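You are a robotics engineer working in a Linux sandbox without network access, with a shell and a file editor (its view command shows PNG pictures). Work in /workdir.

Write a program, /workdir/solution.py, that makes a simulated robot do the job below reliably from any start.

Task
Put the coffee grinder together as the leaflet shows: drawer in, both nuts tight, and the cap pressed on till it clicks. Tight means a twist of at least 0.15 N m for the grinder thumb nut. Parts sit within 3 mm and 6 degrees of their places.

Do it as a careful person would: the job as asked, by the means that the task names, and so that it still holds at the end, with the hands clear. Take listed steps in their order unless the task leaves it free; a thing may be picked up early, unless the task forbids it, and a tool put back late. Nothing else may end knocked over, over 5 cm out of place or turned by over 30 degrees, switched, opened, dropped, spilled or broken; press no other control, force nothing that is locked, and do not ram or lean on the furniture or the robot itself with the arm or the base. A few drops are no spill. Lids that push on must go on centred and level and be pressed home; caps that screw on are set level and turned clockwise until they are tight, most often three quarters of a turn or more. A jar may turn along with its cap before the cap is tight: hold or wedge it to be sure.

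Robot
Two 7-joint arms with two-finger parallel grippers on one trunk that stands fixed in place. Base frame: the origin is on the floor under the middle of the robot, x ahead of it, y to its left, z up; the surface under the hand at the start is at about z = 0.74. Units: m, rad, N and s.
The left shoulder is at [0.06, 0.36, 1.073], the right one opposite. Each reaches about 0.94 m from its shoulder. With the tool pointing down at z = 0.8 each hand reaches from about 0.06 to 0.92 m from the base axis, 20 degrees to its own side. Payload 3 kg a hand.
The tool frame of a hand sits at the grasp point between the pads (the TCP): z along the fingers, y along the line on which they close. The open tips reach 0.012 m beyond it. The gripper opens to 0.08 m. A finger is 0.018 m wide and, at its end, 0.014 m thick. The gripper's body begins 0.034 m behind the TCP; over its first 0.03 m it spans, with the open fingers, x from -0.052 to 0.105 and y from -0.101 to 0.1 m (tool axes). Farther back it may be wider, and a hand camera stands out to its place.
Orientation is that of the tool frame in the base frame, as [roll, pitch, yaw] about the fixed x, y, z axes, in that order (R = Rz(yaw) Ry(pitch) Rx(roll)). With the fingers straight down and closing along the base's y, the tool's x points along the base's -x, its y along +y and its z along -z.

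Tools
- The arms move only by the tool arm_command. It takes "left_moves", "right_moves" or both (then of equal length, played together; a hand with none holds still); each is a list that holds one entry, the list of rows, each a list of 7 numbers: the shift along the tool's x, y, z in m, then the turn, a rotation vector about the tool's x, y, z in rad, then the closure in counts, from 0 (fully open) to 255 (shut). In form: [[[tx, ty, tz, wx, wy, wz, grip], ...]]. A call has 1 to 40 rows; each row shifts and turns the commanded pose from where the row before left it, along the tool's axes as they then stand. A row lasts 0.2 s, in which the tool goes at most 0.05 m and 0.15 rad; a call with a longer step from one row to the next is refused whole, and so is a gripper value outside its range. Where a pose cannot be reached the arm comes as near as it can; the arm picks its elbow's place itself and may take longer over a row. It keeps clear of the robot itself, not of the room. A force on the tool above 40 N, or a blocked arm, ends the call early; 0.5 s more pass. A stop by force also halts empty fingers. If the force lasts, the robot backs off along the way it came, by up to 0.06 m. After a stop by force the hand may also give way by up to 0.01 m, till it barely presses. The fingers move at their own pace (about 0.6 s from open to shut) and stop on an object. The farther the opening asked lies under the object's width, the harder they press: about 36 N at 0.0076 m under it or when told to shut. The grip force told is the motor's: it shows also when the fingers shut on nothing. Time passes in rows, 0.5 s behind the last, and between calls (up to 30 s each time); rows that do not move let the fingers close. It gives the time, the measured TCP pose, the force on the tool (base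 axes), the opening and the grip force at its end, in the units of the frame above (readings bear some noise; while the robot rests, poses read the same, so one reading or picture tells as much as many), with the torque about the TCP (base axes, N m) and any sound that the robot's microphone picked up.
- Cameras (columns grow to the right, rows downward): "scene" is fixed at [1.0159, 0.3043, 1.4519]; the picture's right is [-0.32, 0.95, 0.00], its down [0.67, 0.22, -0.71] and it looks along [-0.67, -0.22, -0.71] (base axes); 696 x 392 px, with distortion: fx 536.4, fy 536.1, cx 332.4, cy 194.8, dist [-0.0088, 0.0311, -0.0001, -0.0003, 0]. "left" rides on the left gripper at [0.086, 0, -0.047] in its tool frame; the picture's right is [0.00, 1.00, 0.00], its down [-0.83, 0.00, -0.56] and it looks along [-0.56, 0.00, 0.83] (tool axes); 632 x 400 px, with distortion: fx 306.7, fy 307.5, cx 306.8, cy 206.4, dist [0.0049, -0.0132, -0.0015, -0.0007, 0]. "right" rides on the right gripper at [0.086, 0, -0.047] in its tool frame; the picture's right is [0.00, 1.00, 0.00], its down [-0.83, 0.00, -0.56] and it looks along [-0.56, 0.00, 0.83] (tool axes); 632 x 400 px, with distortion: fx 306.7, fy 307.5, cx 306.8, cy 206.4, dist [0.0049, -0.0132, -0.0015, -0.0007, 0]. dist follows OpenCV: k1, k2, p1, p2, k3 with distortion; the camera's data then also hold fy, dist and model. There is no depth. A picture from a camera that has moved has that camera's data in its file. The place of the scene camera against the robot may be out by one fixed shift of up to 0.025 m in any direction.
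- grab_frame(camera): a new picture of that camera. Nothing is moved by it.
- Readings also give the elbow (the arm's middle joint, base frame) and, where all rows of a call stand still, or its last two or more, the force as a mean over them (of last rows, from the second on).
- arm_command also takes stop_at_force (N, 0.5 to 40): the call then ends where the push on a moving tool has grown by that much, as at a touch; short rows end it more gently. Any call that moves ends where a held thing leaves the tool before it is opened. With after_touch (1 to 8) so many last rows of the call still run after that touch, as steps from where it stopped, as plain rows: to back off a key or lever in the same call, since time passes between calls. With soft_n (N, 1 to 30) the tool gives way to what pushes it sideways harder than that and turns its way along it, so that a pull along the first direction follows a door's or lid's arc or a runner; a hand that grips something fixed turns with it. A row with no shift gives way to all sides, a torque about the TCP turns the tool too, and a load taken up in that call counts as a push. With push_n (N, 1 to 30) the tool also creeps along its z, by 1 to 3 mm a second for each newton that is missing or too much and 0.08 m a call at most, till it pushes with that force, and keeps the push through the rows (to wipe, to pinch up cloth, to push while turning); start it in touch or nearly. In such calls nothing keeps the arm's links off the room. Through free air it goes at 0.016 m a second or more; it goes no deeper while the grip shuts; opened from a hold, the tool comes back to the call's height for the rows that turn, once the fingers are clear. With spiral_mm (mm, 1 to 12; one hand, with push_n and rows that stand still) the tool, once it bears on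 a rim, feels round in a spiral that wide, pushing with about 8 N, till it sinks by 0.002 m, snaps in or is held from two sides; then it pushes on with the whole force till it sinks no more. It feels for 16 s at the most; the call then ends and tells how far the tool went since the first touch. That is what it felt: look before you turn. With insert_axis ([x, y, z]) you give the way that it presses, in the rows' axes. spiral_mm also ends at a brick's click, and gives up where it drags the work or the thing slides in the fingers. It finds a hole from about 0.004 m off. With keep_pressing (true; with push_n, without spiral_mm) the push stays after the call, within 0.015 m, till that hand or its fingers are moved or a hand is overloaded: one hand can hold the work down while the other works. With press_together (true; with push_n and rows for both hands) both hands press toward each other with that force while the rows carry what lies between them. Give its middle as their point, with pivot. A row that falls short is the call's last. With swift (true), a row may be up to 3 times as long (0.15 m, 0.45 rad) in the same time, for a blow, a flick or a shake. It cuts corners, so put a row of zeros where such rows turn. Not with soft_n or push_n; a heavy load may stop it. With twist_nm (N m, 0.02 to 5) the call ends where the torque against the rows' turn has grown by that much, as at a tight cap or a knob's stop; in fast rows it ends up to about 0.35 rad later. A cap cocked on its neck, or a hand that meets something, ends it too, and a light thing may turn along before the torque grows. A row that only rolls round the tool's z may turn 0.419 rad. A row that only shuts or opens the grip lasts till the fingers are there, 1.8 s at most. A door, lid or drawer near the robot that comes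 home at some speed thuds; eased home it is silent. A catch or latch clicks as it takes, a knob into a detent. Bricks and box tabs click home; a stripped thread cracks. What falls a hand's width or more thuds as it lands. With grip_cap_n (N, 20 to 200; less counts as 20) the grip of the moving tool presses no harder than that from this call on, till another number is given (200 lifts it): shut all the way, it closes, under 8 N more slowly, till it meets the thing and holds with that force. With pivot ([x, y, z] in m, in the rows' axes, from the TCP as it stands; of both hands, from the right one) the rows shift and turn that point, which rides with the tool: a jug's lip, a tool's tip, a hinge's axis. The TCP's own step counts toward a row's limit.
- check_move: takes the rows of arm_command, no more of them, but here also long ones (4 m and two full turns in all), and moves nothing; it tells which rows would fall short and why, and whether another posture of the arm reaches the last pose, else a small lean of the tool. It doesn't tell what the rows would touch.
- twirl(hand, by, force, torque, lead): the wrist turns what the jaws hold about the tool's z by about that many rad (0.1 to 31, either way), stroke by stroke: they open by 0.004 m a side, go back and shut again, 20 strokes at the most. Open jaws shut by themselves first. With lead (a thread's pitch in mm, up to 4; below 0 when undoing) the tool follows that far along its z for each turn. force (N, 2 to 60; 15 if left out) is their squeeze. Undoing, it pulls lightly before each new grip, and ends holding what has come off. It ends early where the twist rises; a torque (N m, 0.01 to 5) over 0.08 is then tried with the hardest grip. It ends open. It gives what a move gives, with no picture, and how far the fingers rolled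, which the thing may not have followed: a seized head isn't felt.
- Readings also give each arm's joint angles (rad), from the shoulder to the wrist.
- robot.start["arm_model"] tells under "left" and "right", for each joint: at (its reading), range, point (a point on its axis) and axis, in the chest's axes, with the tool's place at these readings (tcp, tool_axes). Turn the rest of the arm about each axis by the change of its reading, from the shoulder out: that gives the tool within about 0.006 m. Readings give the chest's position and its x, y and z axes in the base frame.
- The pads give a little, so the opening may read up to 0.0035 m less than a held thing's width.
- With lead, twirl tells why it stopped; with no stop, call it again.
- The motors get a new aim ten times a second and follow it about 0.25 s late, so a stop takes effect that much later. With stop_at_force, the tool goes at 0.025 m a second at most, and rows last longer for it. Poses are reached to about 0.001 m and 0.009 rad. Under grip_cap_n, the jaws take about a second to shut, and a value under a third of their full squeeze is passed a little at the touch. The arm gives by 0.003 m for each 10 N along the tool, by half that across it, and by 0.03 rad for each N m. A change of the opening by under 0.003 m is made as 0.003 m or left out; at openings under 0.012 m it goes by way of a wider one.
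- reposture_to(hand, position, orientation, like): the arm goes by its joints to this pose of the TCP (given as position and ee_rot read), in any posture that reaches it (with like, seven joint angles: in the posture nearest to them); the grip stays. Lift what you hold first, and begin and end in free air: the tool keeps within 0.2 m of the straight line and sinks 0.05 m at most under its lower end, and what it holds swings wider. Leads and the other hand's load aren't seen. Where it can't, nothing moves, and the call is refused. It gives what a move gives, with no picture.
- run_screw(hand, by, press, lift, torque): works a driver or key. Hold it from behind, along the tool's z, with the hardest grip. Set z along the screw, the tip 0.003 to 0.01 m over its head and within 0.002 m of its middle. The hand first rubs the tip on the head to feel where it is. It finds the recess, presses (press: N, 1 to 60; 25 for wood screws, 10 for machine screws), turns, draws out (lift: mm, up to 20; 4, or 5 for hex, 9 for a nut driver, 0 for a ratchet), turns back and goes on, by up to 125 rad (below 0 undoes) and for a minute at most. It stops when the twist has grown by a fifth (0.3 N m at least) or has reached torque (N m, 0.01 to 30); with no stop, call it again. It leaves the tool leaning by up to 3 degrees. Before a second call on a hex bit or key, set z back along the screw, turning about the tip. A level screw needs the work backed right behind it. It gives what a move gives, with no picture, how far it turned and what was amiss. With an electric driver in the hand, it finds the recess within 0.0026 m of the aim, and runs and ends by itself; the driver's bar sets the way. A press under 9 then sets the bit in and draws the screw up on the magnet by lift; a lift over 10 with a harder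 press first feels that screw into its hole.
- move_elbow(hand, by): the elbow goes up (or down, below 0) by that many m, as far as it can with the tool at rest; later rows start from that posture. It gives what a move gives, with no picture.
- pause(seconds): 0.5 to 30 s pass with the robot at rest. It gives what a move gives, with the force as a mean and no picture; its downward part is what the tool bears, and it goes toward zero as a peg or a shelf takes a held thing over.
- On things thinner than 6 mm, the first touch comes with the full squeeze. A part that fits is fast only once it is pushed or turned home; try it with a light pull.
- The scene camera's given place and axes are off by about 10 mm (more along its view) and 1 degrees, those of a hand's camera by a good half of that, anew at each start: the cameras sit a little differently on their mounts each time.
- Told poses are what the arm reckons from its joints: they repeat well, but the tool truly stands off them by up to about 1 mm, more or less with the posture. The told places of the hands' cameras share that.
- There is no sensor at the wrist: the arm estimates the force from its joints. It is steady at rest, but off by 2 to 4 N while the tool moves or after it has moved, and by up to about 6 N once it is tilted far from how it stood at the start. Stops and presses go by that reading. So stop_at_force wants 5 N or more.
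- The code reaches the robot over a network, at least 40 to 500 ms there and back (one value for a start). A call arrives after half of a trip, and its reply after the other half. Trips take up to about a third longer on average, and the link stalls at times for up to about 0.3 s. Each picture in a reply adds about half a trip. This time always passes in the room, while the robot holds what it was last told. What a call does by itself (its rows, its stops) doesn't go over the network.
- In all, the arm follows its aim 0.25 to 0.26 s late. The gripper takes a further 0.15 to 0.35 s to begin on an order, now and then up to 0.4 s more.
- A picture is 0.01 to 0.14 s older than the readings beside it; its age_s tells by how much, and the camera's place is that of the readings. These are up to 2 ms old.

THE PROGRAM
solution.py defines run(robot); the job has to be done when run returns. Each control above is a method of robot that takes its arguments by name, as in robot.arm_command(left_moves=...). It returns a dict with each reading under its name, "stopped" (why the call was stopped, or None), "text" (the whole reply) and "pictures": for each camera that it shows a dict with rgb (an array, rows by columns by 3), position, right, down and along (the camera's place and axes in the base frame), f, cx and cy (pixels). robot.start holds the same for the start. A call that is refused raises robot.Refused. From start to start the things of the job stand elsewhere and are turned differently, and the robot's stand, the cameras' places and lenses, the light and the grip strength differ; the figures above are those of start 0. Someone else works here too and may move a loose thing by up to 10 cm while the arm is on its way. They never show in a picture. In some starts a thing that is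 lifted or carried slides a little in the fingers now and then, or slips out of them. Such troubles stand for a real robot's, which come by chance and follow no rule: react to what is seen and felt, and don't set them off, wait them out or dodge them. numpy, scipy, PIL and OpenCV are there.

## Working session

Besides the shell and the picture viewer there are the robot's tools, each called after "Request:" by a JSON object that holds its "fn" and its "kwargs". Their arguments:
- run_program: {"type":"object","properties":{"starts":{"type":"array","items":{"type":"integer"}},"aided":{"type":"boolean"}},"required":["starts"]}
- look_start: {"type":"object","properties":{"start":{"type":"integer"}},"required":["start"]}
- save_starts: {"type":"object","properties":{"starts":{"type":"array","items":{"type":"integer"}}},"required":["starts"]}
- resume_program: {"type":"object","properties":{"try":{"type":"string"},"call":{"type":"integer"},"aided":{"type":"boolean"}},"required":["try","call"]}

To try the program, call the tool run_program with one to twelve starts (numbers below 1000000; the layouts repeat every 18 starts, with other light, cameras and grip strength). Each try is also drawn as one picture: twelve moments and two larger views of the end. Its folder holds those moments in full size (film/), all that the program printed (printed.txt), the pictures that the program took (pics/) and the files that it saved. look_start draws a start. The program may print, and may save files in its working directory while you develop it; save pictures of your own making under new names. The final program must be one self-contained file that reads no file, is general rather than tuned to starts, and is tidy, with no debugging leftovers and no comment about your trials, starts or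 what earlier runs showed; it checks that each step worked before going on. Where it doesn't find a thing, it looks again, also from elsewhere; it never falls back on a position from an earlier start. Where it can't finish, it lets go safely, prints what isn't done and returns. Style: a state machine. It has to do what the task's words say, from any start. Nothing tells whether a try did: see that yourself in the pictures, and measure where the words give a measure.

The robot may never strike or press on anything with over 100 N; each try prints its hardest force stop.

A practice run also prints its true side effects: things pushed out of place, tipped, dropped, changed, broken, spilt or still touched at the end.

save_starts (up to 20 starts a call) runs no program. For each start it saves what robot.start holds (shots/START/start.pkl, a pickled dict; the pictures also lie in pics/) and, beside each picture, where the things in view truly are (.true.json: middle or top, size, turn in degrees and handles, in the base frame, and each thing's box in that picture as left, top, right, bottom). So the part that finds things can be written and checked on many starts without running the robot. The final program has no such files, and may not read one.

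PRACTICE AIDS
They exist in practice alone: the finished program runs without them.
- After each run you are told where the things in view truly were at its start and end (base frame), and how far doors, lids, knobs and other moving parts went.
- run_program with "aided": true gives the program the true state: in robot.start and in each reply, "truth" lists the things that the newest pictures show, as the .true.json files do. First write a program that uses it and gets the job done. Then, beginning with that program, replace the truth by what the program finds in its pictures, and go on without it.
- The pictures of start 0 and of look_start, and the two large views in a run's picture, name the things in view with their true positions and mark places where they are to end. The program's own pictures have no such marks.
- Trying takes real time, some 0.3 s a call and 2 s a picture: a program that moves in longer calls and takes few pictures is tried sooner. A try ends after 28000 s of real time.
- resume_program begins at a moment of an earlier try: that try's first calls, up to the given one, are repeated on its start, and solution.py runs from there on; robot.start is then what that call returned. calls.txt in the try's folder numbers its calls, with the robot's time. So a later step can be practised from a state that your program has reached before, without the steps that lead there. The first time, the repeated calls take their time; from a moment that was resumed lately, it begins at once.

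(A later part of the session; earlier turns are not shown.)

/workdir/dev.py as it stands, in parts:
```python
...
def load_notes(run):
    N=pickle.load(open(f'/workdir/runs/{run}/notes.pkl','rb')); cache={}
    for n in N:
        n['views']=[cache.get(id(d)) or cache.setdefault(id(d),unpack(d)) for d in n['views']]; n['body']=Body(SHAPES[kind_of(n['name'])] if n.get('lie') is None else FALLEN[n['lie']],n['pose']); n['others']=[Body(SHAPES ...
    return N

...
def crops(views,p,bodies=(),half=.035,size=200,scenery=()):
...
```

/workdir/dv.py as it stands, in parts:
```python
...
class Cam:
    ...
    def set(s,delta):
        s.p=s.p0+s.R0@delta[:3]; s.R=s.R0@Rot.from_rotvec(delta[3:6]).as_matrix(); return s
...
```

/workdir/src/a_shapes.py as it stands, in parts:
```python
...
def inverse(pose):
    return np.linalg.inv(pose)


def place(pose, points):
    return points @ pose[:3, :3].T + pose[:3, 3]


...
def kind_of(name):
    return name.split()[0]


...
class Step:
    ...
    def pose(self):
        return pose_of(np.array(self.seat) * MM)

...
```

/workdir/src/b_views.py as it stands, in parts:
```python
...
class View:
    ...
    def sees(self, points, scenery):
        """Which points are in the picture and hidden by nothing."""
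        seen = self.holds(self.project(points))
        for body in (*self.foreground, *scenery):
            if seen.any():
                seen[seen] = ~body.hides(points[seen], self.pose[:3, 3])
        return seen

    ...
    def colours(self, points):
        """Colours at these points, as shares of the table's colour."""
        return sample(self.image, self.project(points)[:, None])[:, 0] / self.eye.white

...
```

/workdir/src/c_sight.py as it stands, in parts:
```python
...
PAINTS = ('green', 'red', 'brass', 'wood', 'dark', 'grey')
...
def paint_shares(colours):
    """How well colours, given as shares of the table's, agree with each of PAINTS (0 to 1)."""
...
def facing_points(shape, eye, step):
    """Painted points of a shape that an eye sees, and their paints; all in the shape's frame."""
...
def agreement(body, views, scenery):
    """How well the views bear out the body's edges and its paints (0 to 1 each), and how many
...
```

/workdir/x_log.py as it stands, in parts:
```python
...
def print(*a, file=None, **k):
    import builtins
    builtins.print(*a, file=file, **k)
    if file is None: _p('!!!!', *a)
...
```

View /workdir/v/a.png

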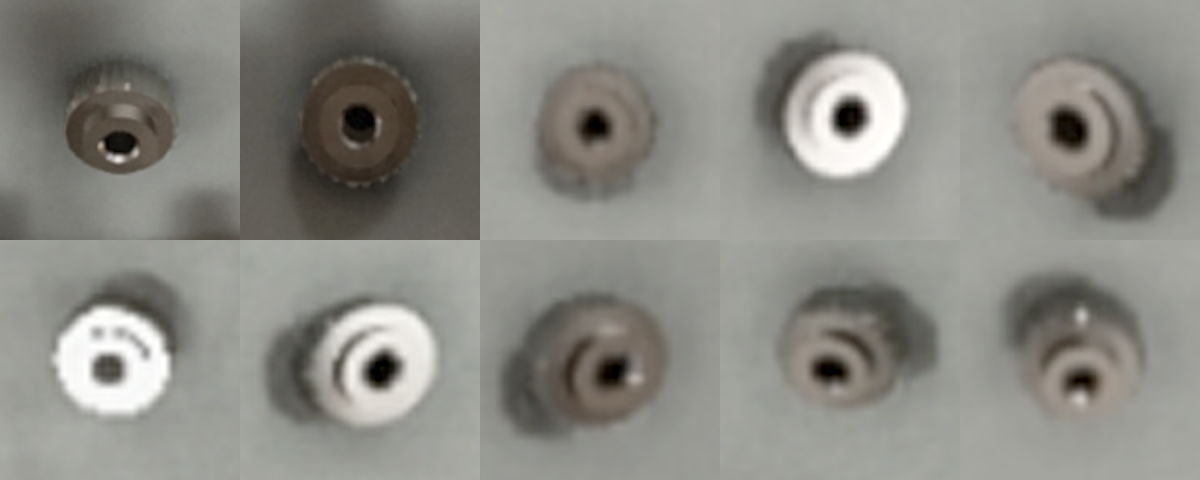

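```bash
cd /workdir; sed -n 1,277p src/a_shapes.py
```

```text
"""Puts the coffee grinder together, step by step as its leaflet shows.

The hand cameras calibrate themselves on a survey of the table. Each part is found by matching
a solid model of it to the pictures, carried with a grasp that is clear and in reach at both
ends, lined up by sight, set in by touch and then checked. A state machine runs the steps.
"""
import contextlib
import copy
import functools
import itertools
from dataclasses import dataclass, field, replace

import cv2
import numpy as np
from scipy.ndimage import maximum_filter1d
from scipy.optimize import least_squares
from scipy.spatial import cKDTree
from scipy.spatial.transform import Rotation

MM = 0.001
UP = np.array([0.0, 0.0, 1.0])


class Trouble(Exception):
    """A step did not go as planned; the state machine decides how to go on."""


# Pictures that show too little may also leave a computation without an answer.
FAULTS = (Trouble, ValueError, LookupError, cv2.error)


# ---------------------------------------------------------------------------------------------
# Poses and solids
# ---------------------------------------------------------------------------------------------

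def pose_of(position=(0, 0, 0), turn=(0, 0, 0)):
    """The 4 x 4 pose with this position and rotation vector."""
    pose = np.eye(4)
    pose[:3, :3] = Rotation.from_rotvec(turn).as_matrix()
    pose[:3, 3] = position
    return pose


def level(position, yaw=0.0):
    return pose_of(position, (0, 0, yaw))


def inverse(pose):
    return np.linalg.inv(pose)


def place(pose, points):
    return points @ pose[:3, :3].T + pose[:3, 3]


def shifted(pose, shift):
    return pose_of(shift) @ pose


def raised(pose, height):
    return shifted(pose, height * UP)


def turn_of(pose):
    return Rotation.from_matrix(pose[:3, :3]).as_rotvec()


def yaw_of(pose):
    return np.arctan2(pose[1, 0], pose[0, 0])


def wrap(angle):
    return (angle + np.pi) % (2 * np.pi) - np.pi


def norm(vectors):
    return np.linalg.norm(vectors, axis=-1)


def unit(vectors):
    return vectors / np.maximum(norm(vectors), 1e-12)[..., None]


def spread(low, high, step):
    """Evenly spaced values from low to high, both included."""
    return np.linspace(low, high, max(2, int(np.ceil(abs(high - low) / step)) + 1))


def grid(*axes):
    return np.stack(np.meshgrid(*axes, indexing='ij'), -1)


class Box:
    """A cuboid, given by its ranges along x, y and z in mm."""

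    def __init__(self, paint, x, y, z):
        self.paint = paint
        self.low, self.high = np.sort([x, y, z]).T * MM
        points, tangents = [], []
        for axis, i, j in itertools.product(range(3), (0, 1), (0, 1)):
            count = int(np.clip((self.high - self.low)[axis] / (5 * MM), 2, 20))
            share = np.zeros((count, 3))
            share[:, axis] = (np.arange(count) + 1) / (count + 1)
            share[:, (axis + 1) % 3], share[:, (axis + 2) % 3] = i, j
            points.append(self.low + share * (self.high - self.low))
            tangents.append(np.tile(np.eye(3)[axis], (count, 1)))
        self._edges = np.vstack(points), np.vstack(tangents)

    def moved(self, shift):
        return Box(self.paint, *((np.array([self.low, self.high]) + shift) / MM).T)

    def edges(self, eye):
        return self._edges

    def surface(self, step):
        points = grid(*[spread(a, b, step) for a, b in zip(self.low, self.high)]).reshape(-1, 3)
        return points[(np.isclose(points, self.low) | np.isclose(points, self.high)).any(1)]

    def hit(self, origins, directions, skip):
        """How far each ray runs to the first face beyond skip; inf where it meets none."""
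        directions = np.where(np.abs(directions) < 1e-9, 1e-9, directions)
        a, b = (self.low - origins) / directions, (self.high - origins) / directions
        enter, leave = np.minimum(a, b).max(1), np.maximum(a, b).min(1)
        met = (leave > enter + 1e-5) & (leave > skip)
        return np.where(met, np.where(enter > skip, enter, leave), np.inf)


class Lathe:
    """A turned solid, given by its outline as (radius, height) in mm, from the bottom outward."""

    def __init__(self, paint, outline, at=(0, 0, 0), turn=(0, 0, 0)):
        self.paint = paint
        self.pose = pose_of(np.array(at) * MM, turn)
        self.back = inverse(self.pose)
        self.corners = np.array(outline, float) * MM
        self.sides = np.roll(self.corners, -1, 0) - self.corners

    def moved(self, shift):
        at = (self.pose[:3, 3] + shift) / MM
        return Lathe(self.paint, self.corners / MM, at, turn_of(self.pose))

    def edges(self, eye):
        """Points and tangents of the sharp rims and of the outline seen from the eye."""
        x, y, height = place(self.back, eye)
        off, bearing = max(np.hypot(x, y), 1e-9), np.arctan2(y, x)
        points, tangents = [], []
        for (r, z), side, before in zip(self.corners, self.sides, np.roll(self.sides, 1, 0)):
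            if r > 0:
                count = int(np.clip(r / (0.5 * MM), 14, 48))
                angle = np.linspace(0, 2 * np.pi, count, endpoint=False)
                if unit(side) @ unit(before) > 0.8:
                    out = off * np.cos(angle - bearing) - r
                    facing = [s[1] * out - s[0] * (height - z) for s in (side, before)]
                    angle = angle[facing[0] * facing[1] < 0]
                points.append(np.c_[r * np.cos(angle), r * np.sin(angle), z + 0 * angle])
                tangents.append(np.c_[-np.sin(angle), np.cos(angle), 0 * angle])
            if abs(side[1]) > 1.5 * MM and max(r, r + side[0]) > 0:
                slope = side[0] / side[1]
                cosine = (r + slope * (height - z)) / off
                count = int(np.clip(abs(side[1]) / (2.5 * MM), 1, 16))
                radii, heights = ([r, z] + np.outer(np.arange(count) + 0.5, side) / count).T
                for sign in (-1, 1) if abs(cosine) < 1 else ():
                    angle = bearing + sign * np.arccos(cosine)
                    c, s = np.cos(angle), np.sin(angle)
                    points.append(np.c_[radii * c, radii * s, heights])
                    tangents.append(np.tile(unit(np.array([slope * c, slope * s, 1])), (count, 1)))
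        return place(self.pose, np.vstack(points)), np.vstack(tangents) @ self.pose[:3, :3].T

    def surface(self, step):
        rings = []
        for corner, side in zip(self.corners, self.sides):
            for r, z in corner + np.outer(spread(0, 1, step / norm(side))[:-1], side):
                angle = spread(0, 2 * np.pi, min(0.8, step / max(r, 1e-4)))[:-1]
                rings.append(np.c_[r * np.cos(angle), r * np.sin(angle), z + 0 * angle])
        return place(self.pose, np.vstack(rings))

    def hit(self, origins, directions, skip):
        o, d = place(self.back, origins), directions @ self.pose[:3, :3]
        first = np.full(len(o), np.inf)
        with np.errstate(divide='ignore', invalid='ignore'):
            for (r, z), (dr, dz) in zip(self.corners, self.sides):
                if dz == 0:
                    t = (z - o[:, 2]) / d[:, 2]
                    found = [(t, (norm(o[:, :2] + t[:, None] * d[:, :2]) - r) / dr)]
                else:
                    radius, growth = r + dr / dz * (o[:, 2] - z), dr / dz * d[:, 2]
                    a = (d[:, :2] ** 2).sum(1) - growth ** 2
                    b = (o[:, :2] * d[:, :2]).sum(1) - radius * growth
                    root = np.sqrt(b * b - a * ((o[:, :2] ** 2).sum(1) - radius ** 2) - 1e-16)
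                    found = [(t, (o[:, 2] + t * d[:, 2] - z) / dz)
                             for t in ((root - b) / a, (-root - b) / a)]
                for t, share in found:
                    first = np.where((t > skip) & (t < first) & (abs(share - 0.5) <= 0.5), t, first)
        return first


def tube(paint, outer, inner, height):
    return Lathe(paint, [(inner, 0), (outer, 0), (outer, height), (inner, height)])


def hole(radius, height, x=0):
    """The dark mouth of a bore in a level face."""
    return Lathe('dark', [(0, height), (radius, height), (0, height + 0.05)], at=(x, 0, 0))


def both(half):
    return -half, half


class Shape:
    """Solids in the frame of a thing, whose origin is under its bore, at its foot."""

    def __init__(self, solids, period, lie=np.eye(4)):
        self.solids = solids
        self.period = period    # it looks the same after this turn about z; 0 if it is round
        self.lie, self.back = lie, inverse(lie)     # how the solids lie, if it is not upright
        self.cloud = place(lie, np.vstack([s.surface(3 * MM) for s in solids]))
        self.middle = (self.cloud.min(0) + self.cloud.max(0)) / 2
        self.radius = norm(self.cloud - self.middle).max()

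    def edges(self, eye):
        points, tangents = zip(*[s.edges(place(self.back, eye)) for s in self.solids])
        return place(self.lie, np.vstack(points)), np.vstack(tangents) @ self.lie[:3, :3].T

    def hit(self, origins, directions, skip=0.4 * MM):
        """For each ray, the distance to the first solid that it meets, and which one that is."""
        origins, directions = place(self.back, origins), directions @ self.lie[:3, :3]
        hits = np.array([s.hit(origins, directions, skip) for s in self.solids])
        return hits.min(0), hits.argmin(0)

    def turned(self, about_z, about_y, about_x=0):
        """The pose in which it touches the floor over the origin after these turns (degrees)."""
        turn = Rotation.from_euler('zyx', (about_z, about_y, about_x), degrees=True)
        cloud = turn.apply(self.cloud)
        low, high = cloud.min(0), cloud.max(0)
        return pose_of(-np.r_[(low + high)[:2] / 2, low[2]], turn.as_rotvec())


STUD_X, STUD_TOP, PLATE_TOP, SPINDLE_TOP = 50, 131, 72, 164

SHAPES = {
    'case': Shape([
        Box('green', both(62), (-60, 62), (60, PLATE_TOP)), hole(20.5, PLATE_TOP),
        Box('wood', both(64), (-60, 64), (0, 10)), Box('wood', both(56), both(56), (46, 60)),
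        Box('wood', (-56, -29), both(56), (10, 46)), Box('wood', (29, 56), both(56), (10, 46)),
        Box('wood', both(29), (30, 55), (10, 46)),
        *[Lathe(None, [(0, 79), (5.5, 79), (5.5, 112), (3, 112), (3, 130), (2, STUD_TOP),
                       (0, STUD_TOP)], at=(x, 0, 0)) for x in both(STUD_X)]], 2 * np.pi),
    'drawer': Shape([
        Box('wood', (-27.5, -23.7), (0, 81.5), (0.5, 33)),
        Box('wood', (23.7, 27.5), (0, 81.5), (0.5, 33)),
        Box('wood', both(23.7), (77.7, 81.5), (0.5, 33)),
        Box('wood', both(23.7), (0, 77.7), (0.5, 4)),
        Box('wood', both(33), (-7.6, 0), (0, 35.6)),
        Lathe('grey', [(0, 8), (3.8, 8), (3.8, 17), (8, 17), (8, 24.5), (0, 27)],
              at=(0, 0, 18), turn=(np.pi / 2, 0, 0))], 2 * np.pi),
    'ring': Shape([tube('grey', 19.5, 13.5, 24), hole(13.5, 24)], 0),
    'spindle': Shape([Lathe(None, [(0, 0), (12.6, 0), (12.9, 6), (11.8, 11), (5.1, 27.9), (4, 27.9),
                                   (4, 101.3), (2.5, 104), (0, 104)])], 0),
    'block': Shape([Box('wood', both(28), both(28), (0, 20)), hole(13.8, 20)], np.pi / 2),
    'hopper': Shape([Lathe('brass', [(21, 0), (23.6, 0), (23.6, 12), (32.9, 23.5), (37, 36),
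                                     (34.8, 36), (30.9, 24), (21, 12)])], 0),
    'bridge': Shape([Box('green', both(62), both(10), (0, 8)), hole(4.6, 8),
                     *[hole(3.6, 8, x) for x in both(STUD_X)]], np.pi),
    'rest': Shape([Box('wood', both(31), both(12), (0, 4)),
                   *[Box('wood', (x - 4, x + 4), both(20), (0, 12)) for x in both(35)]], np.pi),
    'nut': Shape([Lathe('grey', [(4.2, 0), (7.8, 0), (7.8, 3.8), (11.2, 3.8), (11.2, 14),
                                 (3.25, 14), (3.25, 1)]), hole(3.25, 14), hole(3.25, 1)], 0),
    'spacer': Shape([tube('dark', 9, 4.45, 20)], 0),
    'crank': Shape([
        tube('grey', 9.5, 4.25, 16), hole(4.25, 16), Box('grey', (8, 72), both(5.3), (0, 4.5)),
        Lathe('red', [(0, 4.5), (7.8, 4.5), (7.8, 10), (12.8, 21), (13.6, 28), (12.4, 32),
                      (10.3, 35), (5, 37.5), (0, 38)], at=(70, 0, 0))], 2 * np.pi),
    'cap': Shape([Lathe('red', [(0, 0), (9, 0), (9, 10.6), (7.8, 13.2), (5, 15.2), (0, 16)])], 0),
}
```

```bash
cd /workdir; cat src/c_sight.py; grep -E " search nut" runs/031_start116/log.txt | awk '$1>=247 && $1<=276' | cut -c1-90
```

```text
# ---------------------------------------------------------------------------------------------
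# Fitting shapes to pictures
# ---------------------------------------------------------------------------------------------

PAINTS = ('green', 'red', 'brass', 'wood', 'dark', 'grey')


def ramp(value, zero, one):
    return np.clip((value - zero) / (one - zero), 0, 1)


def paint_shares(colours):
    """How well colours, given as shares of the table's, agree with each of PAINTS (0 to 1)."""
    colours = colours + 0.04
    light = colours.mean(-1)
    red, blue = np.log(colours[..., 0] / colours[..., 1]), np.log(colours[..., 2] / colours[..., 1])
    redness = ramp(red + blue, 0.2, 0.5)
    return np.stack([
        ramp(red, -0.04, -0.18), redness, ramp(blue, -0.3, -0.6),
        ramp(red - blue, 0.22, 0.45) * (1 - redness), ramp(light, 0.55, 0.3),
        ramp(abs(red - 0.03) + abs(blue), 0.45, 0.25) * ramp(light, 0.25, 0.45)], -1)


def facing_points(shape, eye, step):
    """Painted points of a shape that an eye sees, and their paints; all in the shape's frame."""
    along = unit(shape.middle - eye)
    first = unit(np.cross(along, [0.6, 0.8, 0.01]))
    ticks = spread(-shape.radius, shape.radius, step)
    aims = shape.middle + grid(ticks, ticks).reshape(-1, 2) @ [first, np.cross(along, first)]
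    rays = unit(aims - eye)
    reach, solid = shape.hit(np.tile(eye, (len(rays), 1)), rays)
    paints = np.array([PAINTS.index(s.paint) if s.paint else -1 for s in shape.solids])[solid]
    keep = np.isfinite(reach) & (paints >= 0)
    return eye + rays[keep] * reach[keep, None], paints[keep]


def seen_edges(body, view, scenery):
    """The body's edge points that the view sees (in the body's frame), their pixels and normals."""
    local, tangents = body.shape.edges(place(inverse(body.pose), view.pose[:3, 3]))
    points = place(body.pose, local)
    seen = view.sees(points, {body, *scenery})
    pixels = view.project(points[seen])
    run = view.project(place(body.pose, local[seen] + 1e-4 * tangents[seen])) - pixels
    return local[seen], pixels, unit(run[:, ::-1] * [-1, 1])


def seek_edges(view, pixels, normals, reach):
    """Offset in pixels, along each normal, of the likeliest edge, and that edge's contrast."""
    steps = np.arange(-reach - 1, reach + 1.01, 0.5)
    line = pixels[:, None] + steps[None, :, None] * normals[:, None]
    aside = (normals[:, ::-1] * [-1.5, 1.5])[:, None]
    profile = sum(sample(view.image, line + k * aside, cv2.INTER_CUBIC) for k in (-1, 0, 1)) / 3
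    rise = norm(profile[:, 2:] - profile[:, :-2])
    peaks = (rise[:, 1:-1] >= rise[:, 2:]) & (rise[:, 1:-1] > rise[:, :-2])
    merit = peaks * rise[:, 1:-1] * np.exp(-0.5 * (steps[2:-2] / reach) ** 2)
    rows, best = np.arange(len(pixels)), merit.argmax(1) + 1
    before, peak, after = rise[rows, best - 1], rise[rows, best], rise[rows, best + 1]
    bend = np.minimum(before - 2 * peak + after, -1e-6)
    offset = steps[best + 1] + 0.25 * (before - after) / bend
    light = profile[rows, best + 1].mean(1) + 0.22 * view.eye.white.mean()
    return offset, np.where(merit.max(1) > 0, peak / light, 0)


def edge_matches(body, view, scenery, reach):
    """Edge points of the body with the pixels where they show, sought within reach (m)."""
    local, pixels, normals = seen_edges(body, view, scenery)
    if len(local) < 6:
        return None
    span = max(1.5, reach / view.pixel_size(body.middle))
    offset, contrast = seek_edges(view, pixels, normals, span)
    return local, pixels + offset[:, None] * normals, normals, ramp(contrast, 0.03, 0.15), span


def leeway(shift, turn):
    """How far a pose may be off, along (mm) and about (degrees) three axes."""
    return np.r_[np.multiply(shift, MM), np.radians(turn)] + 1e-6


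FLAT = leeway((30, 30, 0.6), (0.02, 0.02, 30))
MOUNT = leeway((2, 2, 2), (0.3, 0.3, 0.3))
POSTURE = leeway((0.25, 0.25, 0.25), (0.04, 0.04, 0.04))


def refine(bodies, views, scenery, doubt=FLAT, reaches=(2.5, 1.5, 1.0), frame=None, mounts=False):
    """Moves the bodies till their edges lie on those in the views.

    doubt is the leeway of their poses, in the given frame or else in a level one at each body's
    origin. With mounts, the cameras' mounts are corrected as well, and each view may be off by
    as much as the arm's reckoning is.
    """
    axes = np.eye(3) if frame is None else frame[:3, :3]
    pivots = {body: (body.pose if frame is None else frame)[:3, 3].copy() for body in bodies}
    eyes = list(dict.fromkeys(view.eye for view in views)) if mounts else []
    unknowns = [*bodies, *eyes, *(views if mounts else ())]
    slots = {thing: 6 * i + np.arange(6) for i, thing in enumerate(unknowns)}
    doubts = np.concatenate([doubt] * len(bodies) + [MOUNT] * len(eyes) + [POSTURE] * len(views))
    stiffness = doubts[:6 * len(unknowns)] ** -2
    total = np.zeros(len(stiffness))
    for reach in reaches:
        pairs = [(body, view, edge_matches(body, view, scenery, reach * MM))
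                 for body in bodies for view in views]
        for _ in range(4):
            system, pull = np.diag(stiffness), -stiffness * total
            for body, view, matches in pairs:
                if matches is None:
                    continue
                local, targets, normals, weights, span = matches
                points = place(body.pose, local)
                pixels = view.project(points)
                slope = np.stack([((view.project(points + 1e-5 * axis) - pixels) * normals).sum(1)
                                  for axis in np.eye(3)], 1) / 1e-5
                miss = ((pixels - targets) * normals).sum(1)
                rows = np.c_[slope @ axes, np.cross(points - pivots[body], slope) @ axes]
                columns = slots[body]
                if mounts:
                    camera = view.pose
                    swing = np.cross(points - camera[:3, 3], slope)
                    moved = -np.c_[slope @ camera[:3, :3], swing @ camera[:3, :3]]
                    miss = miss + moved @ total[slots[view]]
                    rows = np.c_[rows, moved, moved]
                    columns = np.r_[columns, slots[view.eye], slots[view]]
                weights = weights / (1 + (miss / (0.3 * span)) ** 2)
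                system[np.ix_(columns, columns)] += (rows.T * weights) @ rows
                pull[columns] -= (rows.T * weights) @ miss
            step = np.linalg.solve(system, pull)
            total += step
            for body in bodies:
                shift, turn = step[slots[body]].reshape(2, 3) @ axes.T
                body.pose = pose_of(pivots[body] + shift, turn) @ pose_of(-pivots[body]) @ body.pose
                pivots[body] += shift
            for eye in eyes:
                eye.correction = eye.correction @ pose_of(*step[slots[eye]].reshape(2, 3))


def agreement(body, views, scenery):
    """How well the views bear out the body's edges and its paints (0 to 1 each), and how many
    edge points they see."""
    edges, paints = [np.zeros(0)], {}
    for view in views:
        local, pixels, normals = seen_edges(body, view, scenery)
        if len(local) < 6:
            continue
        near = max(1.0, 0.5 * MM / view.pixel_size(body.middle))
        offset, contrast = seek_edges(view, pixels, normals, 2 * near)
        edges.append(ramp(contrast, 0.03, 0.09) * ramp(abs(offset), 1.3 * near, 0.7 * near))
        eye = place(inverse(body.pose), view.pose[:3, 3])
        points, kinds = facing_points(body.shape, eye, body.shape.radius / 16)
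        points = place(body.pose, points)
        seen = view.sees(points, set(scenery) - {body})
        if seen.any():
            shares = paint_shares(view.colours(points[seen]))
            for kind in set(kinds[seen]):
                paints.setdefault(kind, []).extend(shares[kinds[seen] == kind, kind])
    edges = np.concatenate(edges)
    if not len(edges):
        return 0.0, 0.0, 0
    means = [np.mean(shares) for shares in paints.values()]
    weights = np.sqrt([len(shares) for shares in paints.values()])
    return edges.mean(), np.average(means, weights=weights) if paints else 1.0, len(edges)


def overlap(shift, size):
    return slice(max(shift, 0), size + min(shift, 0))


class Sweep:
    """Maps of edges and paints at any height over a patch of the table, merged from some views."""

    CELL, LAYER = 1.5 * MM, 5 * MM

    def __init__(self, views, area, scenery=()):
        self.views = views
        self.points = grid(*[np.arange(low, high, self.CELL) for low, high in area], [0.0])[:, :, 0]
        self.scenery = scenery
        self.layers = {}

    def layer(self, number):
        """Two maps of the edges' doubled direction, then one for each of PAINTS."""
        if number not in self.layers:
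            points = self.points + (TABLE + number * self.LAYER) * UP
            size = points.shape[1::-1]
            sums, counts = 0, 0.35
            for view in self.views:
                coarse = points[::4, ::4]
                seen = view.sees(coarse.reshape(-1, 3), self.scenery).reshape(coarse.shape[:2])
                if not seen.any():
                    continue
                seen = cv2.resize(cv2.erode(seen.astype(np.float32), None), size)
                blur = 0.4 * self.CELL / view.pixel_size(coarse.reshape(-1, 3)).min()
                image = cv2.GaussianBlur(view.image, (0, 0), blur) / np.float32(view.eye.white)
                colours = sample(image, view.project(points))
                shade = np.log(colours + 0.25)
                dx = cv2.Sobel(shade, cv2.CV_32F, 0, 1, scale=0.125)
                dy = cv2.Sobel(shade, cv2.CV_32F, 1, 0, scale=0.125)
                xx, yy, xy = (dx * dx).sum(2), (dy * dy).sum(2), (dx * dy).sum(2)
                edges = np.dstack([yy - xx, -2 * xy]) / (xx + yy + 0.07 ** 2)[..., None]
                sums = sums + np.dstack([edges, paint_shares(colours)]) * seen[..., None]
                counts = counts + seen[..., None]
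            merged = np.broadcast_to(sums / counts, points.shape[:2] + (2 + len(PAINTS),))
            self.layers[number] = np.ascontiguousarray(merged.transpose(2, 0, 1), np.float32)
        return self.layers[number]

    @staticmethod
    def stencil(body):
        """What the body shows from above: edge points with directions, weighted paint points."""
        eye = body.middle + 0.4 * UP
        local_eye = place(inverse(body.pose), eye)
        points, tangents = body.shape.edges(local_eye)
        points, tangents = place(body.pose, points), tangents @ body.pose[:3, :3].T
        keep = np.flatnonzero(~body.hides(points, eye) & (abs(tangents[:, 2]) < 0.5))
        keep = keep[::1 + len(keep) // 90]
        inside, paints = facing_points(body.shape, local_eye, body.shape.radius / 9)
        inside = place(body.pose, inside)
        counts = np.bincount(paints)
        weights = counts[paints] ** -0.5 / np.sqrt(counts).sum()
        outside = inside[:, None] + 5 * MM * grid([-1, 1], [-1, 1], [0]).reshape(-1, 3)
        outside, around = outside.reshape(-1, 3), np.repeat(paints, 4)
        free = np.flatnonzero((cKDTree(body.cloud[:, :2]).query(outside[:, :2])[0] > 3.5 * MM)
                              & (around != PAINTS.index('grey')))
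        free = free[::1 + len(free) // 40]
        return (points[keep], np.arctan2(tangents[keep, 1], tangents[keep, 0]),
                np.r_[inside, outside[free]], np.r_[paints, around[free]],
                np.r_[weights, np.full(len(free), -0.5 / max(len(free), 1))])

    def best_poses(self, body, allowed, count, sectors=1):
        """The likeliest poses of a body that rests as this one does, but anywhere, at any yaw: at
        each of so many spots, the best one in each sector of yaws."""
        edges, directions, patches, paints, weights = self.stencil(body)
        centre = body.middle * [1, 1, 0]
        rows, columns = self.points.shape[:2]
        best, best_yaw = np.full((2, sectors, rows, columns), -1, np.float32)
        yaws = spread(0, body.shape.period, 2.5 * self.CELL / body.shape.radius)[:-1]
        for yaw, sector in zip(yaws, np.arange(len(yaws)) * sectors // len(yaws)):
            doubled = 2 * (directions + yaw)
            marks = [(edges, np.zeros(len(edges), int), np.cos(doubled) / len(edges)),
                     (edges, np.ones(len(edges), int), np.sin(doubled) / len(edges)),
                     (patches, 2 + paints, 0.6 * weights)]
            score = np.zeros((rows, columns), np.float32)
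            for points, channels, factors in marks:
                points = place(level(-TABLE * UP, yaw), points - centre)
                cells = np.rint(points / [self.CELL, self.CELL, self.LAYER]).astype(int)
                for (i, j, k), channel, factor in zip(cells, channels, factors.astype(np.float32)):
                    source = self.layer(k)[channel][overlap(i, rows), overlap(j, columns)]
                    score[overlap(-i, rows), overlap(-j, columns)] += factor * source
            best_yaw[sector, score > best[sector]] = yaw
            best[sector] = np.maximum(best[sector], score)
        best[:, ~allowed] = -1
        poses = []
        for _ in range(count):
            cell = np.unravel_index(best.argmax(), best.shape)
            spot = norm(self.points - self.points[cell[1:]]) < 12 * MM
            for scores, turns in zip(best[:, spot], best_yaw[:, spot]):
                if scores.max() > 0.15:
                    poses.append(level(self.points[spot][scores.argmax()], turns[scores.argmax()])
                                 @ shifted(body.pose, -centre))
            best[:, spot] = -1
        return poses


def find_leaflet(landmarks, views):
    """The leaning leaflet as a body, with its origin amid its foot and y toward the parts."""
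    points = landmarks[(landmarks[:, 2] > TABLE + 0.01) & (landmarks[:, 2] < TABLE + 0.3)]
    random, on_sheet = np.random.default_rng(0), np.zeros(len(points), bool)
    for _ in range(1500 if len(points) > 20 else 0):
        a, b, c = points[random.choice(len(points), 3, replace=False)]
        normal = unit(np.cross(b - a, c - a))
        near = abs((points - a) @ normal) < 3 * MM
        if 0.3 < abs(normal[2]) < 0.8 and abs(normal[1]) > 0.5 and near.sum() > on_sheet.sum():
            on_sheet = near
    if on_sheet.sum() < 20:
        raise Trouble('the leaflet was not found')
    points = points[on_sheet]
    middle = points.mean(0)
    normal = np.linalg.svd(points - middle, full_matrices=False)[2][2]
    normal *= np.sign(normal[2])
    ahead = unit(normal * [1, 1, 0])
    foot = middle + (middle[2] - TABLE) * (ahead * normal[2] / (normal @ ahead) - UP)
    pose = level(foot, np.arctan2(-ahead[0], ahead[1])) @ pose_of(turn=(np.arcsin(normal[2]), 0, 0))
    sheet = Shape([Box(None, both(210), (-1, 0), (0, 306))], 2 * np.pi)
    along = place(inverse(pose), points)[:, 0]
    low, high = np.percentile(along, [99, 1]) + [-0.22, 0.22]
    choices = [Body(sheet, pose @ pose_of((x, 0, 0))) for x in spread(low, high, 1.5 * MM)]
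    return max(choices, key=lambda body: agreement(body, views, ())[0])
271   search nut 2 0.58 [606.8 122.3 739.6   0.    0.    7.2] 
271   search nut 2 0.38 [602.6 121.4 740.3   0.    0.   12.5] 
271   search nut 2 0.48 [608.7 122.6 739.3   0.    0.   21.7] 
271   search nut 2 0.40 [606.8 119.  740.    0.    0.   14.4] 
271   search nut 2~4 0.38 [606.4 122.4 739.8   0.   -0.   16.1] 
271   search nut 2~4 0.41 [606.5 121.5 740.2   0.   -0.   30.5] 
271   search nut 2~4 0.45 [605.4 118.6 740.1   0.   -0.   60.6] 
271   search nut 2~4 0.37 [606.9 120.7 739.6  -0.    0.  112.3] 
271   search nut 2~4 0.39 [608.3 120.6 740.1   0.   -0.  122.4] 
271   search nut 2~4 0.39 [610.9 122.4 739.6   0.   -0.  172.5] 
271   search nut 2~4 0.40 [ 610.2  122.4  739.6    0.     0.  -171.5] 
271   search nut 2~4 0.44 [ 607.5  122.4  740.3    0.     0.  -121.2] 
271   search nut 2~4 0.43 [ 607.3  122.8  740.     0.     0.  -113.8] 
271   search nut 2~4 0.39 [606.8 122.6 739.8   0.    0.  -78.7] 
271   search nut 2~4 0.41 [607.8 122.2 740.    0.    0.  -28. ] 
271   search nut 2~4 0.40 [606.7 122.6 740.   -0.   -0.  -18.6] 
271   search nut 2~4 0.35 [600.7 112.4 739.4   0.   -0.   47.1] 
271   search nut 2~4 0.34 [601.5 111.4 739.8   0.   -0.   63.5] 
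271   search nut 2~4 0.36 [608.1 111.4 739.9   0.   -0.  114.3] 
271   search nut 2~4 0.36 [608.4 110.9 740.1   0.   -0.  128.5] 
271   search nut 2~4 0.31 [602.6 108.5 739.8  -0.    0.  156.3] 
271   search nut 2~4 0.37 [ 601.8  112.2  739.5    0.     0.  -130.1] 
271   search nut 2~4 0.32 [ 602.8  111.4  739.5    0.     0.  -108.9] 
271   search nut 2~4 0.35 [608.3 111.7 740.2   0.    0.  -82.2] 
271   search nut 2~4 0.32 [602.4 108.5 740.2  -0.   -0.  -16.5] 
271   search nut 2~4 0.36 [603.1 115.  740.    0.   -0.   61.7] 
271   search nut 2~4 0.44 [607.6 122.1 739.9   0.   -0.   61.9] 
271   search nut 2~4 0.36 [609.2 116.3 739.9   0.   -0.   61.5] 
271   search nut 2~4 0.41 [601.7 120.4 739.8   0.   -0.   57.6] 
271   search nut 2~5 0.56 [607.  122.3 740.3   0.   -0.    2.9] 
271   search nut 2~5 0.36 [602.9 121.8 740.8   0.   -0.   -1.6] 
271   search nut 2~5 0.51 [609.  122.6 739.4   0.    0.   11.6] 
271   search nut 2~5 0.38 [606.8 118.5 739.5   0.    0.    2.2] 
271   search nut 2~5 0.31 [607.  126.7 740.4  -0.   -0.   -9.5] 
273   search nut 2 0.51 [607.7 122.5 740.1   0.   -0.   -0.4] 
273   search nut 2 0.34 [605.4 117.3 740.    0.   -0.    1. ] 
273   search nut 2~4 0.31 [609.7 127.8 739.9  -0.    0.   78.3] 
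273   search nut 2~4 0.40 [613.1 129.7 740.   -0.   -0.  -35. ] 
273   search nut 2~4 0.33 [607.7 127.4 740.1  -0.   -0.  -13.8] 
273   search nut 2~4 0.39 [608.8 125.2 739.8   0.   -0.   60.7] 
273   search nut 2~4 0.37 [609.2 126.  740.2   0.   -0.   86.2] 
273   search nut 2~4 0.33 [611.6 125.4 739.9   0.   -0.  152.1] 
273   search nut 2~4 0.33 [606.  125.5 740.   -0.   -0.  -81.8] 
273   search nut 2~4 0.31 [616.8 126.8 740.    0.    0.  -45.3] 
273   search nut 2~4 0.34 [609.7 132.6 739.9  -0.   -0.  -35.2] 
273   search nut 2~4 0.46 [610.1 126.3 740.   -0.   -0.  -38.5] 
273   search nut 2~5 0.74 [607.2 121.7 740.1   0.   -0.   -9. ] 
275   search nut 2 0.31 [607.1 122.3 740.   -0.    0.   -7.3] 
```

```bash
cd /workdir; for r in 114 117 111 115; do echo "--- $r"; grep -E '!!!!|  plan .*\[' runs/031_start$r/log.txt | cut -c1-150; done; cat > t_116.py <<'P'
from dev import *
N=load_notes('031_start116')
I=[]
for n in N:
    if n['name']=='nut 2' and n['call']>=236:
        b=n['body']; e=agreement(b,n['views'],n['others']); print(n['call'],n['what'],n['lie'],np.round(e,2))
        I.append(crops(n['views'][-1:],b.middle,[b],half=.022,size=240)[0])
I+=[I[0]*0]*(-len(I)%5)
cv2.imwrite('v/a.png',np.vstack([np.hstack(I[i:i+5]) for i in range(0,len(I),5)]))
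P
OMP_NUM_THREADS=1 python3 - < t_116.py
```

```text
--- 114
30   plan left tilt -0 tip 0 drop 0 cost 0.4 [ 530. -136.  740.    0.    0.    0.]
45   plan left tilt -16 tip 0 drop 0 cost 6.3 [482. -88. 740.   0.   0.   0.]
61   plan left tilt -0 tip 0 drop 0 cost 0.4 [338.  -40.  740.    0.    0.   37.4]
236 !!!! nut 2: the nut has to be set right on the table first
236   plan left tilt 15 tip 0 drop 0 cost 0.3 [ 494. -148.  740.    0.    0.    0.]
238 !!!! nut 2: the nut is not where it was
263 !!!! nut 2: the nut has to be set right on the table first
263   plan right tilt 42 tip 0 drop 0 cost 0.8 [ 494. -148.  740.    0.    0.    0.]
--- 117
31   plan left tilt 15 tip 0 drop 0 cost 1.3 [795.6 187.6 740.    0.    0.  150. ]
33 !!!! drawer: the drawer is not where it was
218 !!!! nut 2: the nut has to be set right on the table first
218   plan right tilt 30 tip 0 drop 0 cost 3.0 [410.  44. 740.   0.   0.   0.]
229 !!!! nut 2: the move was stopped: stopped in row 29 (right hand): the held thing left the tool; the commanded pose is now the measured one
336 !!!! crank: the crank has to be set right on the table first
336   plan left tilt -16 tip 0 drop 0 cost 2.8 [410.  -5. 740.   0.   0.  90.]
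--- 111
31   plan right tilt -0 tip 0 drop 0 cost 1.3 [770.4 -89.6 740.    0.    0.  -60. ]
48   plan right tilt -0 tip 0 drop 0 cost 0.1 [554.   44.  740.    0.    0.   83.4]
92 !!!! ring: the ring is not where it was
268 !!!! nut 2: the move was stopped: stopped in row 1 (right hand): the held thing left the tool; the commanded pose is now the measured one
384 !!!! crank: the move was stopped: stopped in row 3 (left hand): the held thing left the tool; the commanded pose is now the measured one
440 !!!! cap: the move was stopped: stopped in row 4 (right hand): the held thing left the tool; the commanded pose is now the measured one
469 !!!! cap: the cap has to be set right on the table first
469   plan right tilt 42 tip 0 drop 0 cost 3.0 [410. -52. 740.   0.   0.   0.]
--- 115
32   plan left tilt 15 tip 0 drop 0 cost 0.7 [302. -40. 740.   0.   0.   0.]
47   plan left tilt -0 tip 0 drop 0 cost 0.1 [ 542.   -16.   740.    -0.    -0.  -172.3]
135 !!!! hopper: the move was stopped: stopped in row 4 (left hand): the held thing left the tool; the commanded pose is now the measured one
163 !!!! hopper: the hopper has to be set right on the table first
163   plan right tilt -0 tip 64 drop 0 cost 0.9 [518. 116. 740.   0.   0.   0.]
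236 fit None [ 0.92  0.94 68.  ]
239 fit None [  0.67   0.91 141.  ]
273 fit None [ 0.56  0.88 68.  ]
275 fit 5 [  0.77   0.37 103.  ]
307 fit None [ 0.59  0.87 68.  ]
309 fit 5 [  0.74   0.29 102.  ]
339 fit None [ 0.58  0.87 68.  ]
341 fit 5 [ 0.81  0.34 99.  ]
344 fit 4 [ 0.44  0.83 68.  ]
```

View /workdir/v/a.png

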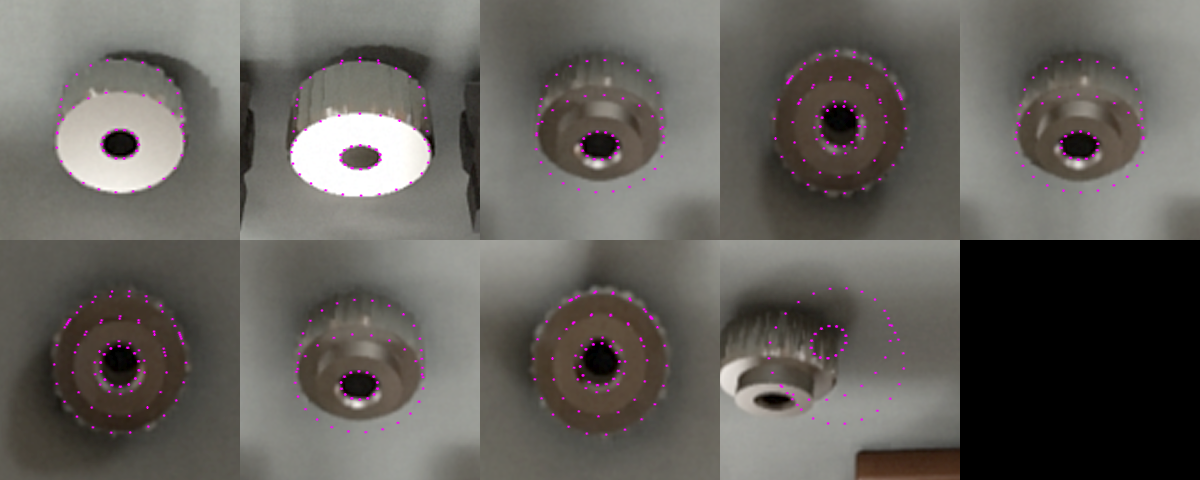

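```bash
cd /workdir; cat > t_116.py <<'P'
from dev import *
import collections
rows=collections.defaultdict(list)
for run in ['031_start116','031_start114','031_start117','031_start111','031_start109','031_start115','027_start77','027_start83','027_start84','027_start86']:
    N=load_notes(run); seen=set()
    for n in N:
        b=n['body']; v=n['views'][-1]
        if (n['call'],n['name']) in seen: continue
        e=agreement(b,[v],n['others'])
        if e[0]<0.62: continue
        seen.add((n['call'],n['name']))
        eye=place(inverse(b.pose),v.pose[:3,3]); P,K=facing_points(b.shape,eye,b.shape.radius/16); P=place(b.pose,P); s=v.sees(P,n['others'])
        if s.sum()<10: continue
        c=v.colours(P[s]); K=K[s]; sh=paint_shares(c); c=c+.04
        for k in set(K):
            m=K==k
            if m.sum()<20: continue
            rows[kind_of(n['name']),PAINTS[k]].append((sh[m,k].mean(),np.median(np.log(c[m,0]/c[m,1])),np.median(np.log(c[m,2]/c[m,1])),np.median(c[m].mean(1)),run[-3:],n['call']))
for k,r in sorted(rows.items()):
    r.sort(); a=np.array([x[:4] for x in r]); print(k,len(r),'median',np.median(a,0),'worst:')
    if k[1]=='grey':
        for x in r[:5]: print('      ',np.round(x[:4],2),x[4:])
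    else: print('      ',np.round(r[0][:4],2),r[0][4:])
P
OMP_NUM_THREADS=1 python3 - < t_116.py
```

```text
('bridge', 'green') 60 median [ 0.95 -0.39 -0.23  0.43] worst:
       [ 0.8  -0.28 -0.23  0.39] ('117', 153)
('cap', 'red') 59 median [ 0.98  1.28 -0.12  0.46] worst:
       [ 0.45  0.33 -0.13  0.35] ('111', 475)
('case', 'dark') 37 median [ 0.99  0.05 -0.    0.19] worst:
       [0.65 0.03 0.03 0.41] ('117', 96)
('case', 'green') 485 median [ 0.93 -0.32 -0.22  0.47] worst:
       [ 0.62 -0.2  -0.3   0.3 ] ('t86', 109)
('case', 'wood') 226 median [ 0.96  0.51 -0.41  0.37] worst:
       [ 0.83  0.42 -0.29  0.44] ('t86', 295)
('crank', 'grey') 82 median [ 0.88  0.09 -0.07  0.68] worst:
       [ 0.26  0.14 -0.19  0.33] ('114', 356)
       [ 0.3   0.17 -0.19  0.27] ('114', 364)
       [ 0.35  0.17 -0.17  0.29] ('114', 362)
       [ 0.52  0.19 -0.17  0.66] ('117', 361)
       [ 0.54  0.19 -0.13  0.54] ('117', 394)
('crank', 'red') 56 median [ 0.98  1.22 -0.12  0.53] worst:
       [ 0.9   1.2  -0.14  0.35] ('114', 370)
('drawer', 'grey') 25 median [ 1.    0.05 -0.02  1.27] worst:
       [ 0.85  0.08 -0.03  0.64] ('115', 66)
       [ 0.93  0.09 -0.05  0.93] ('114', 82)
       [ 0.98  0.08 -0.06  0.81] ('114', 85)
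       [ 0.99  0.06 -0.01  1.17] ('114', 91)
       [ 1.    0.05 -0.05  1.08] ('115', 89)
('drawer', 'wood') 52 median [ 0.98  0.48 -0.42  0.35] worst:
       [ 0.77  0.41 -0.31  0.21] ('114', 105)
('hopper', 'brass') 54 median [ 0.97  0.55 -1.03  0.33] worst:
       [ 0.9   0.56 -1.18  0.43] ('115', 170)
('nut', 'dark') 116 median [ 0.93  0.12 -0.15  0.16] worst:
       [ 0.22  0.   -0.05  0.51] ('115', 295)
('nut', 'grey') 118 median [ 0.95  0.09 -0.08  0.8 ] worst:
       [ 0.08  0.25 -0.23  0.27] ('116', 309)
       [ 0.13  0.24 -0.24  0.37] ('116', 341)
       [ 0.18  0.22 -0.2   0.32] ('116', 275)
       [ 0.4   0.19 -0.17  0.36] ('114', 266)
       [ 0.45  0.23 -0.17  0.64] ('117', 176)
('ring', 'dark') 100 median [ 0.97  0.03 -0.01  0.1 ] worst:
       [ 0.77 -0.03  0.03  0.33] ('t86', 112)
('ring', 'grey') 102 median [0.8  0.04 0.   0.54] worst:
       [ 0.02  0.23 -0.18  0.2 ] ('114', 153)
       [ 0.25  0.23 -0.17  0.28] ('t84', 125)
       [ 0.36  0.18 -0.13  0.34] ('t86', 201)
       [ 0.37  0.19 -0.18  0.35] ('111', 168)
       [ 0.41  0.15 -0.17  0.32] ('116', 152)
('spacer', 'dark') 46 median [ 0.98  0.1  -0.07  0.18] worst:
       [ 0.58  0.03 -0.01  0.26] ('114', 335)
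```

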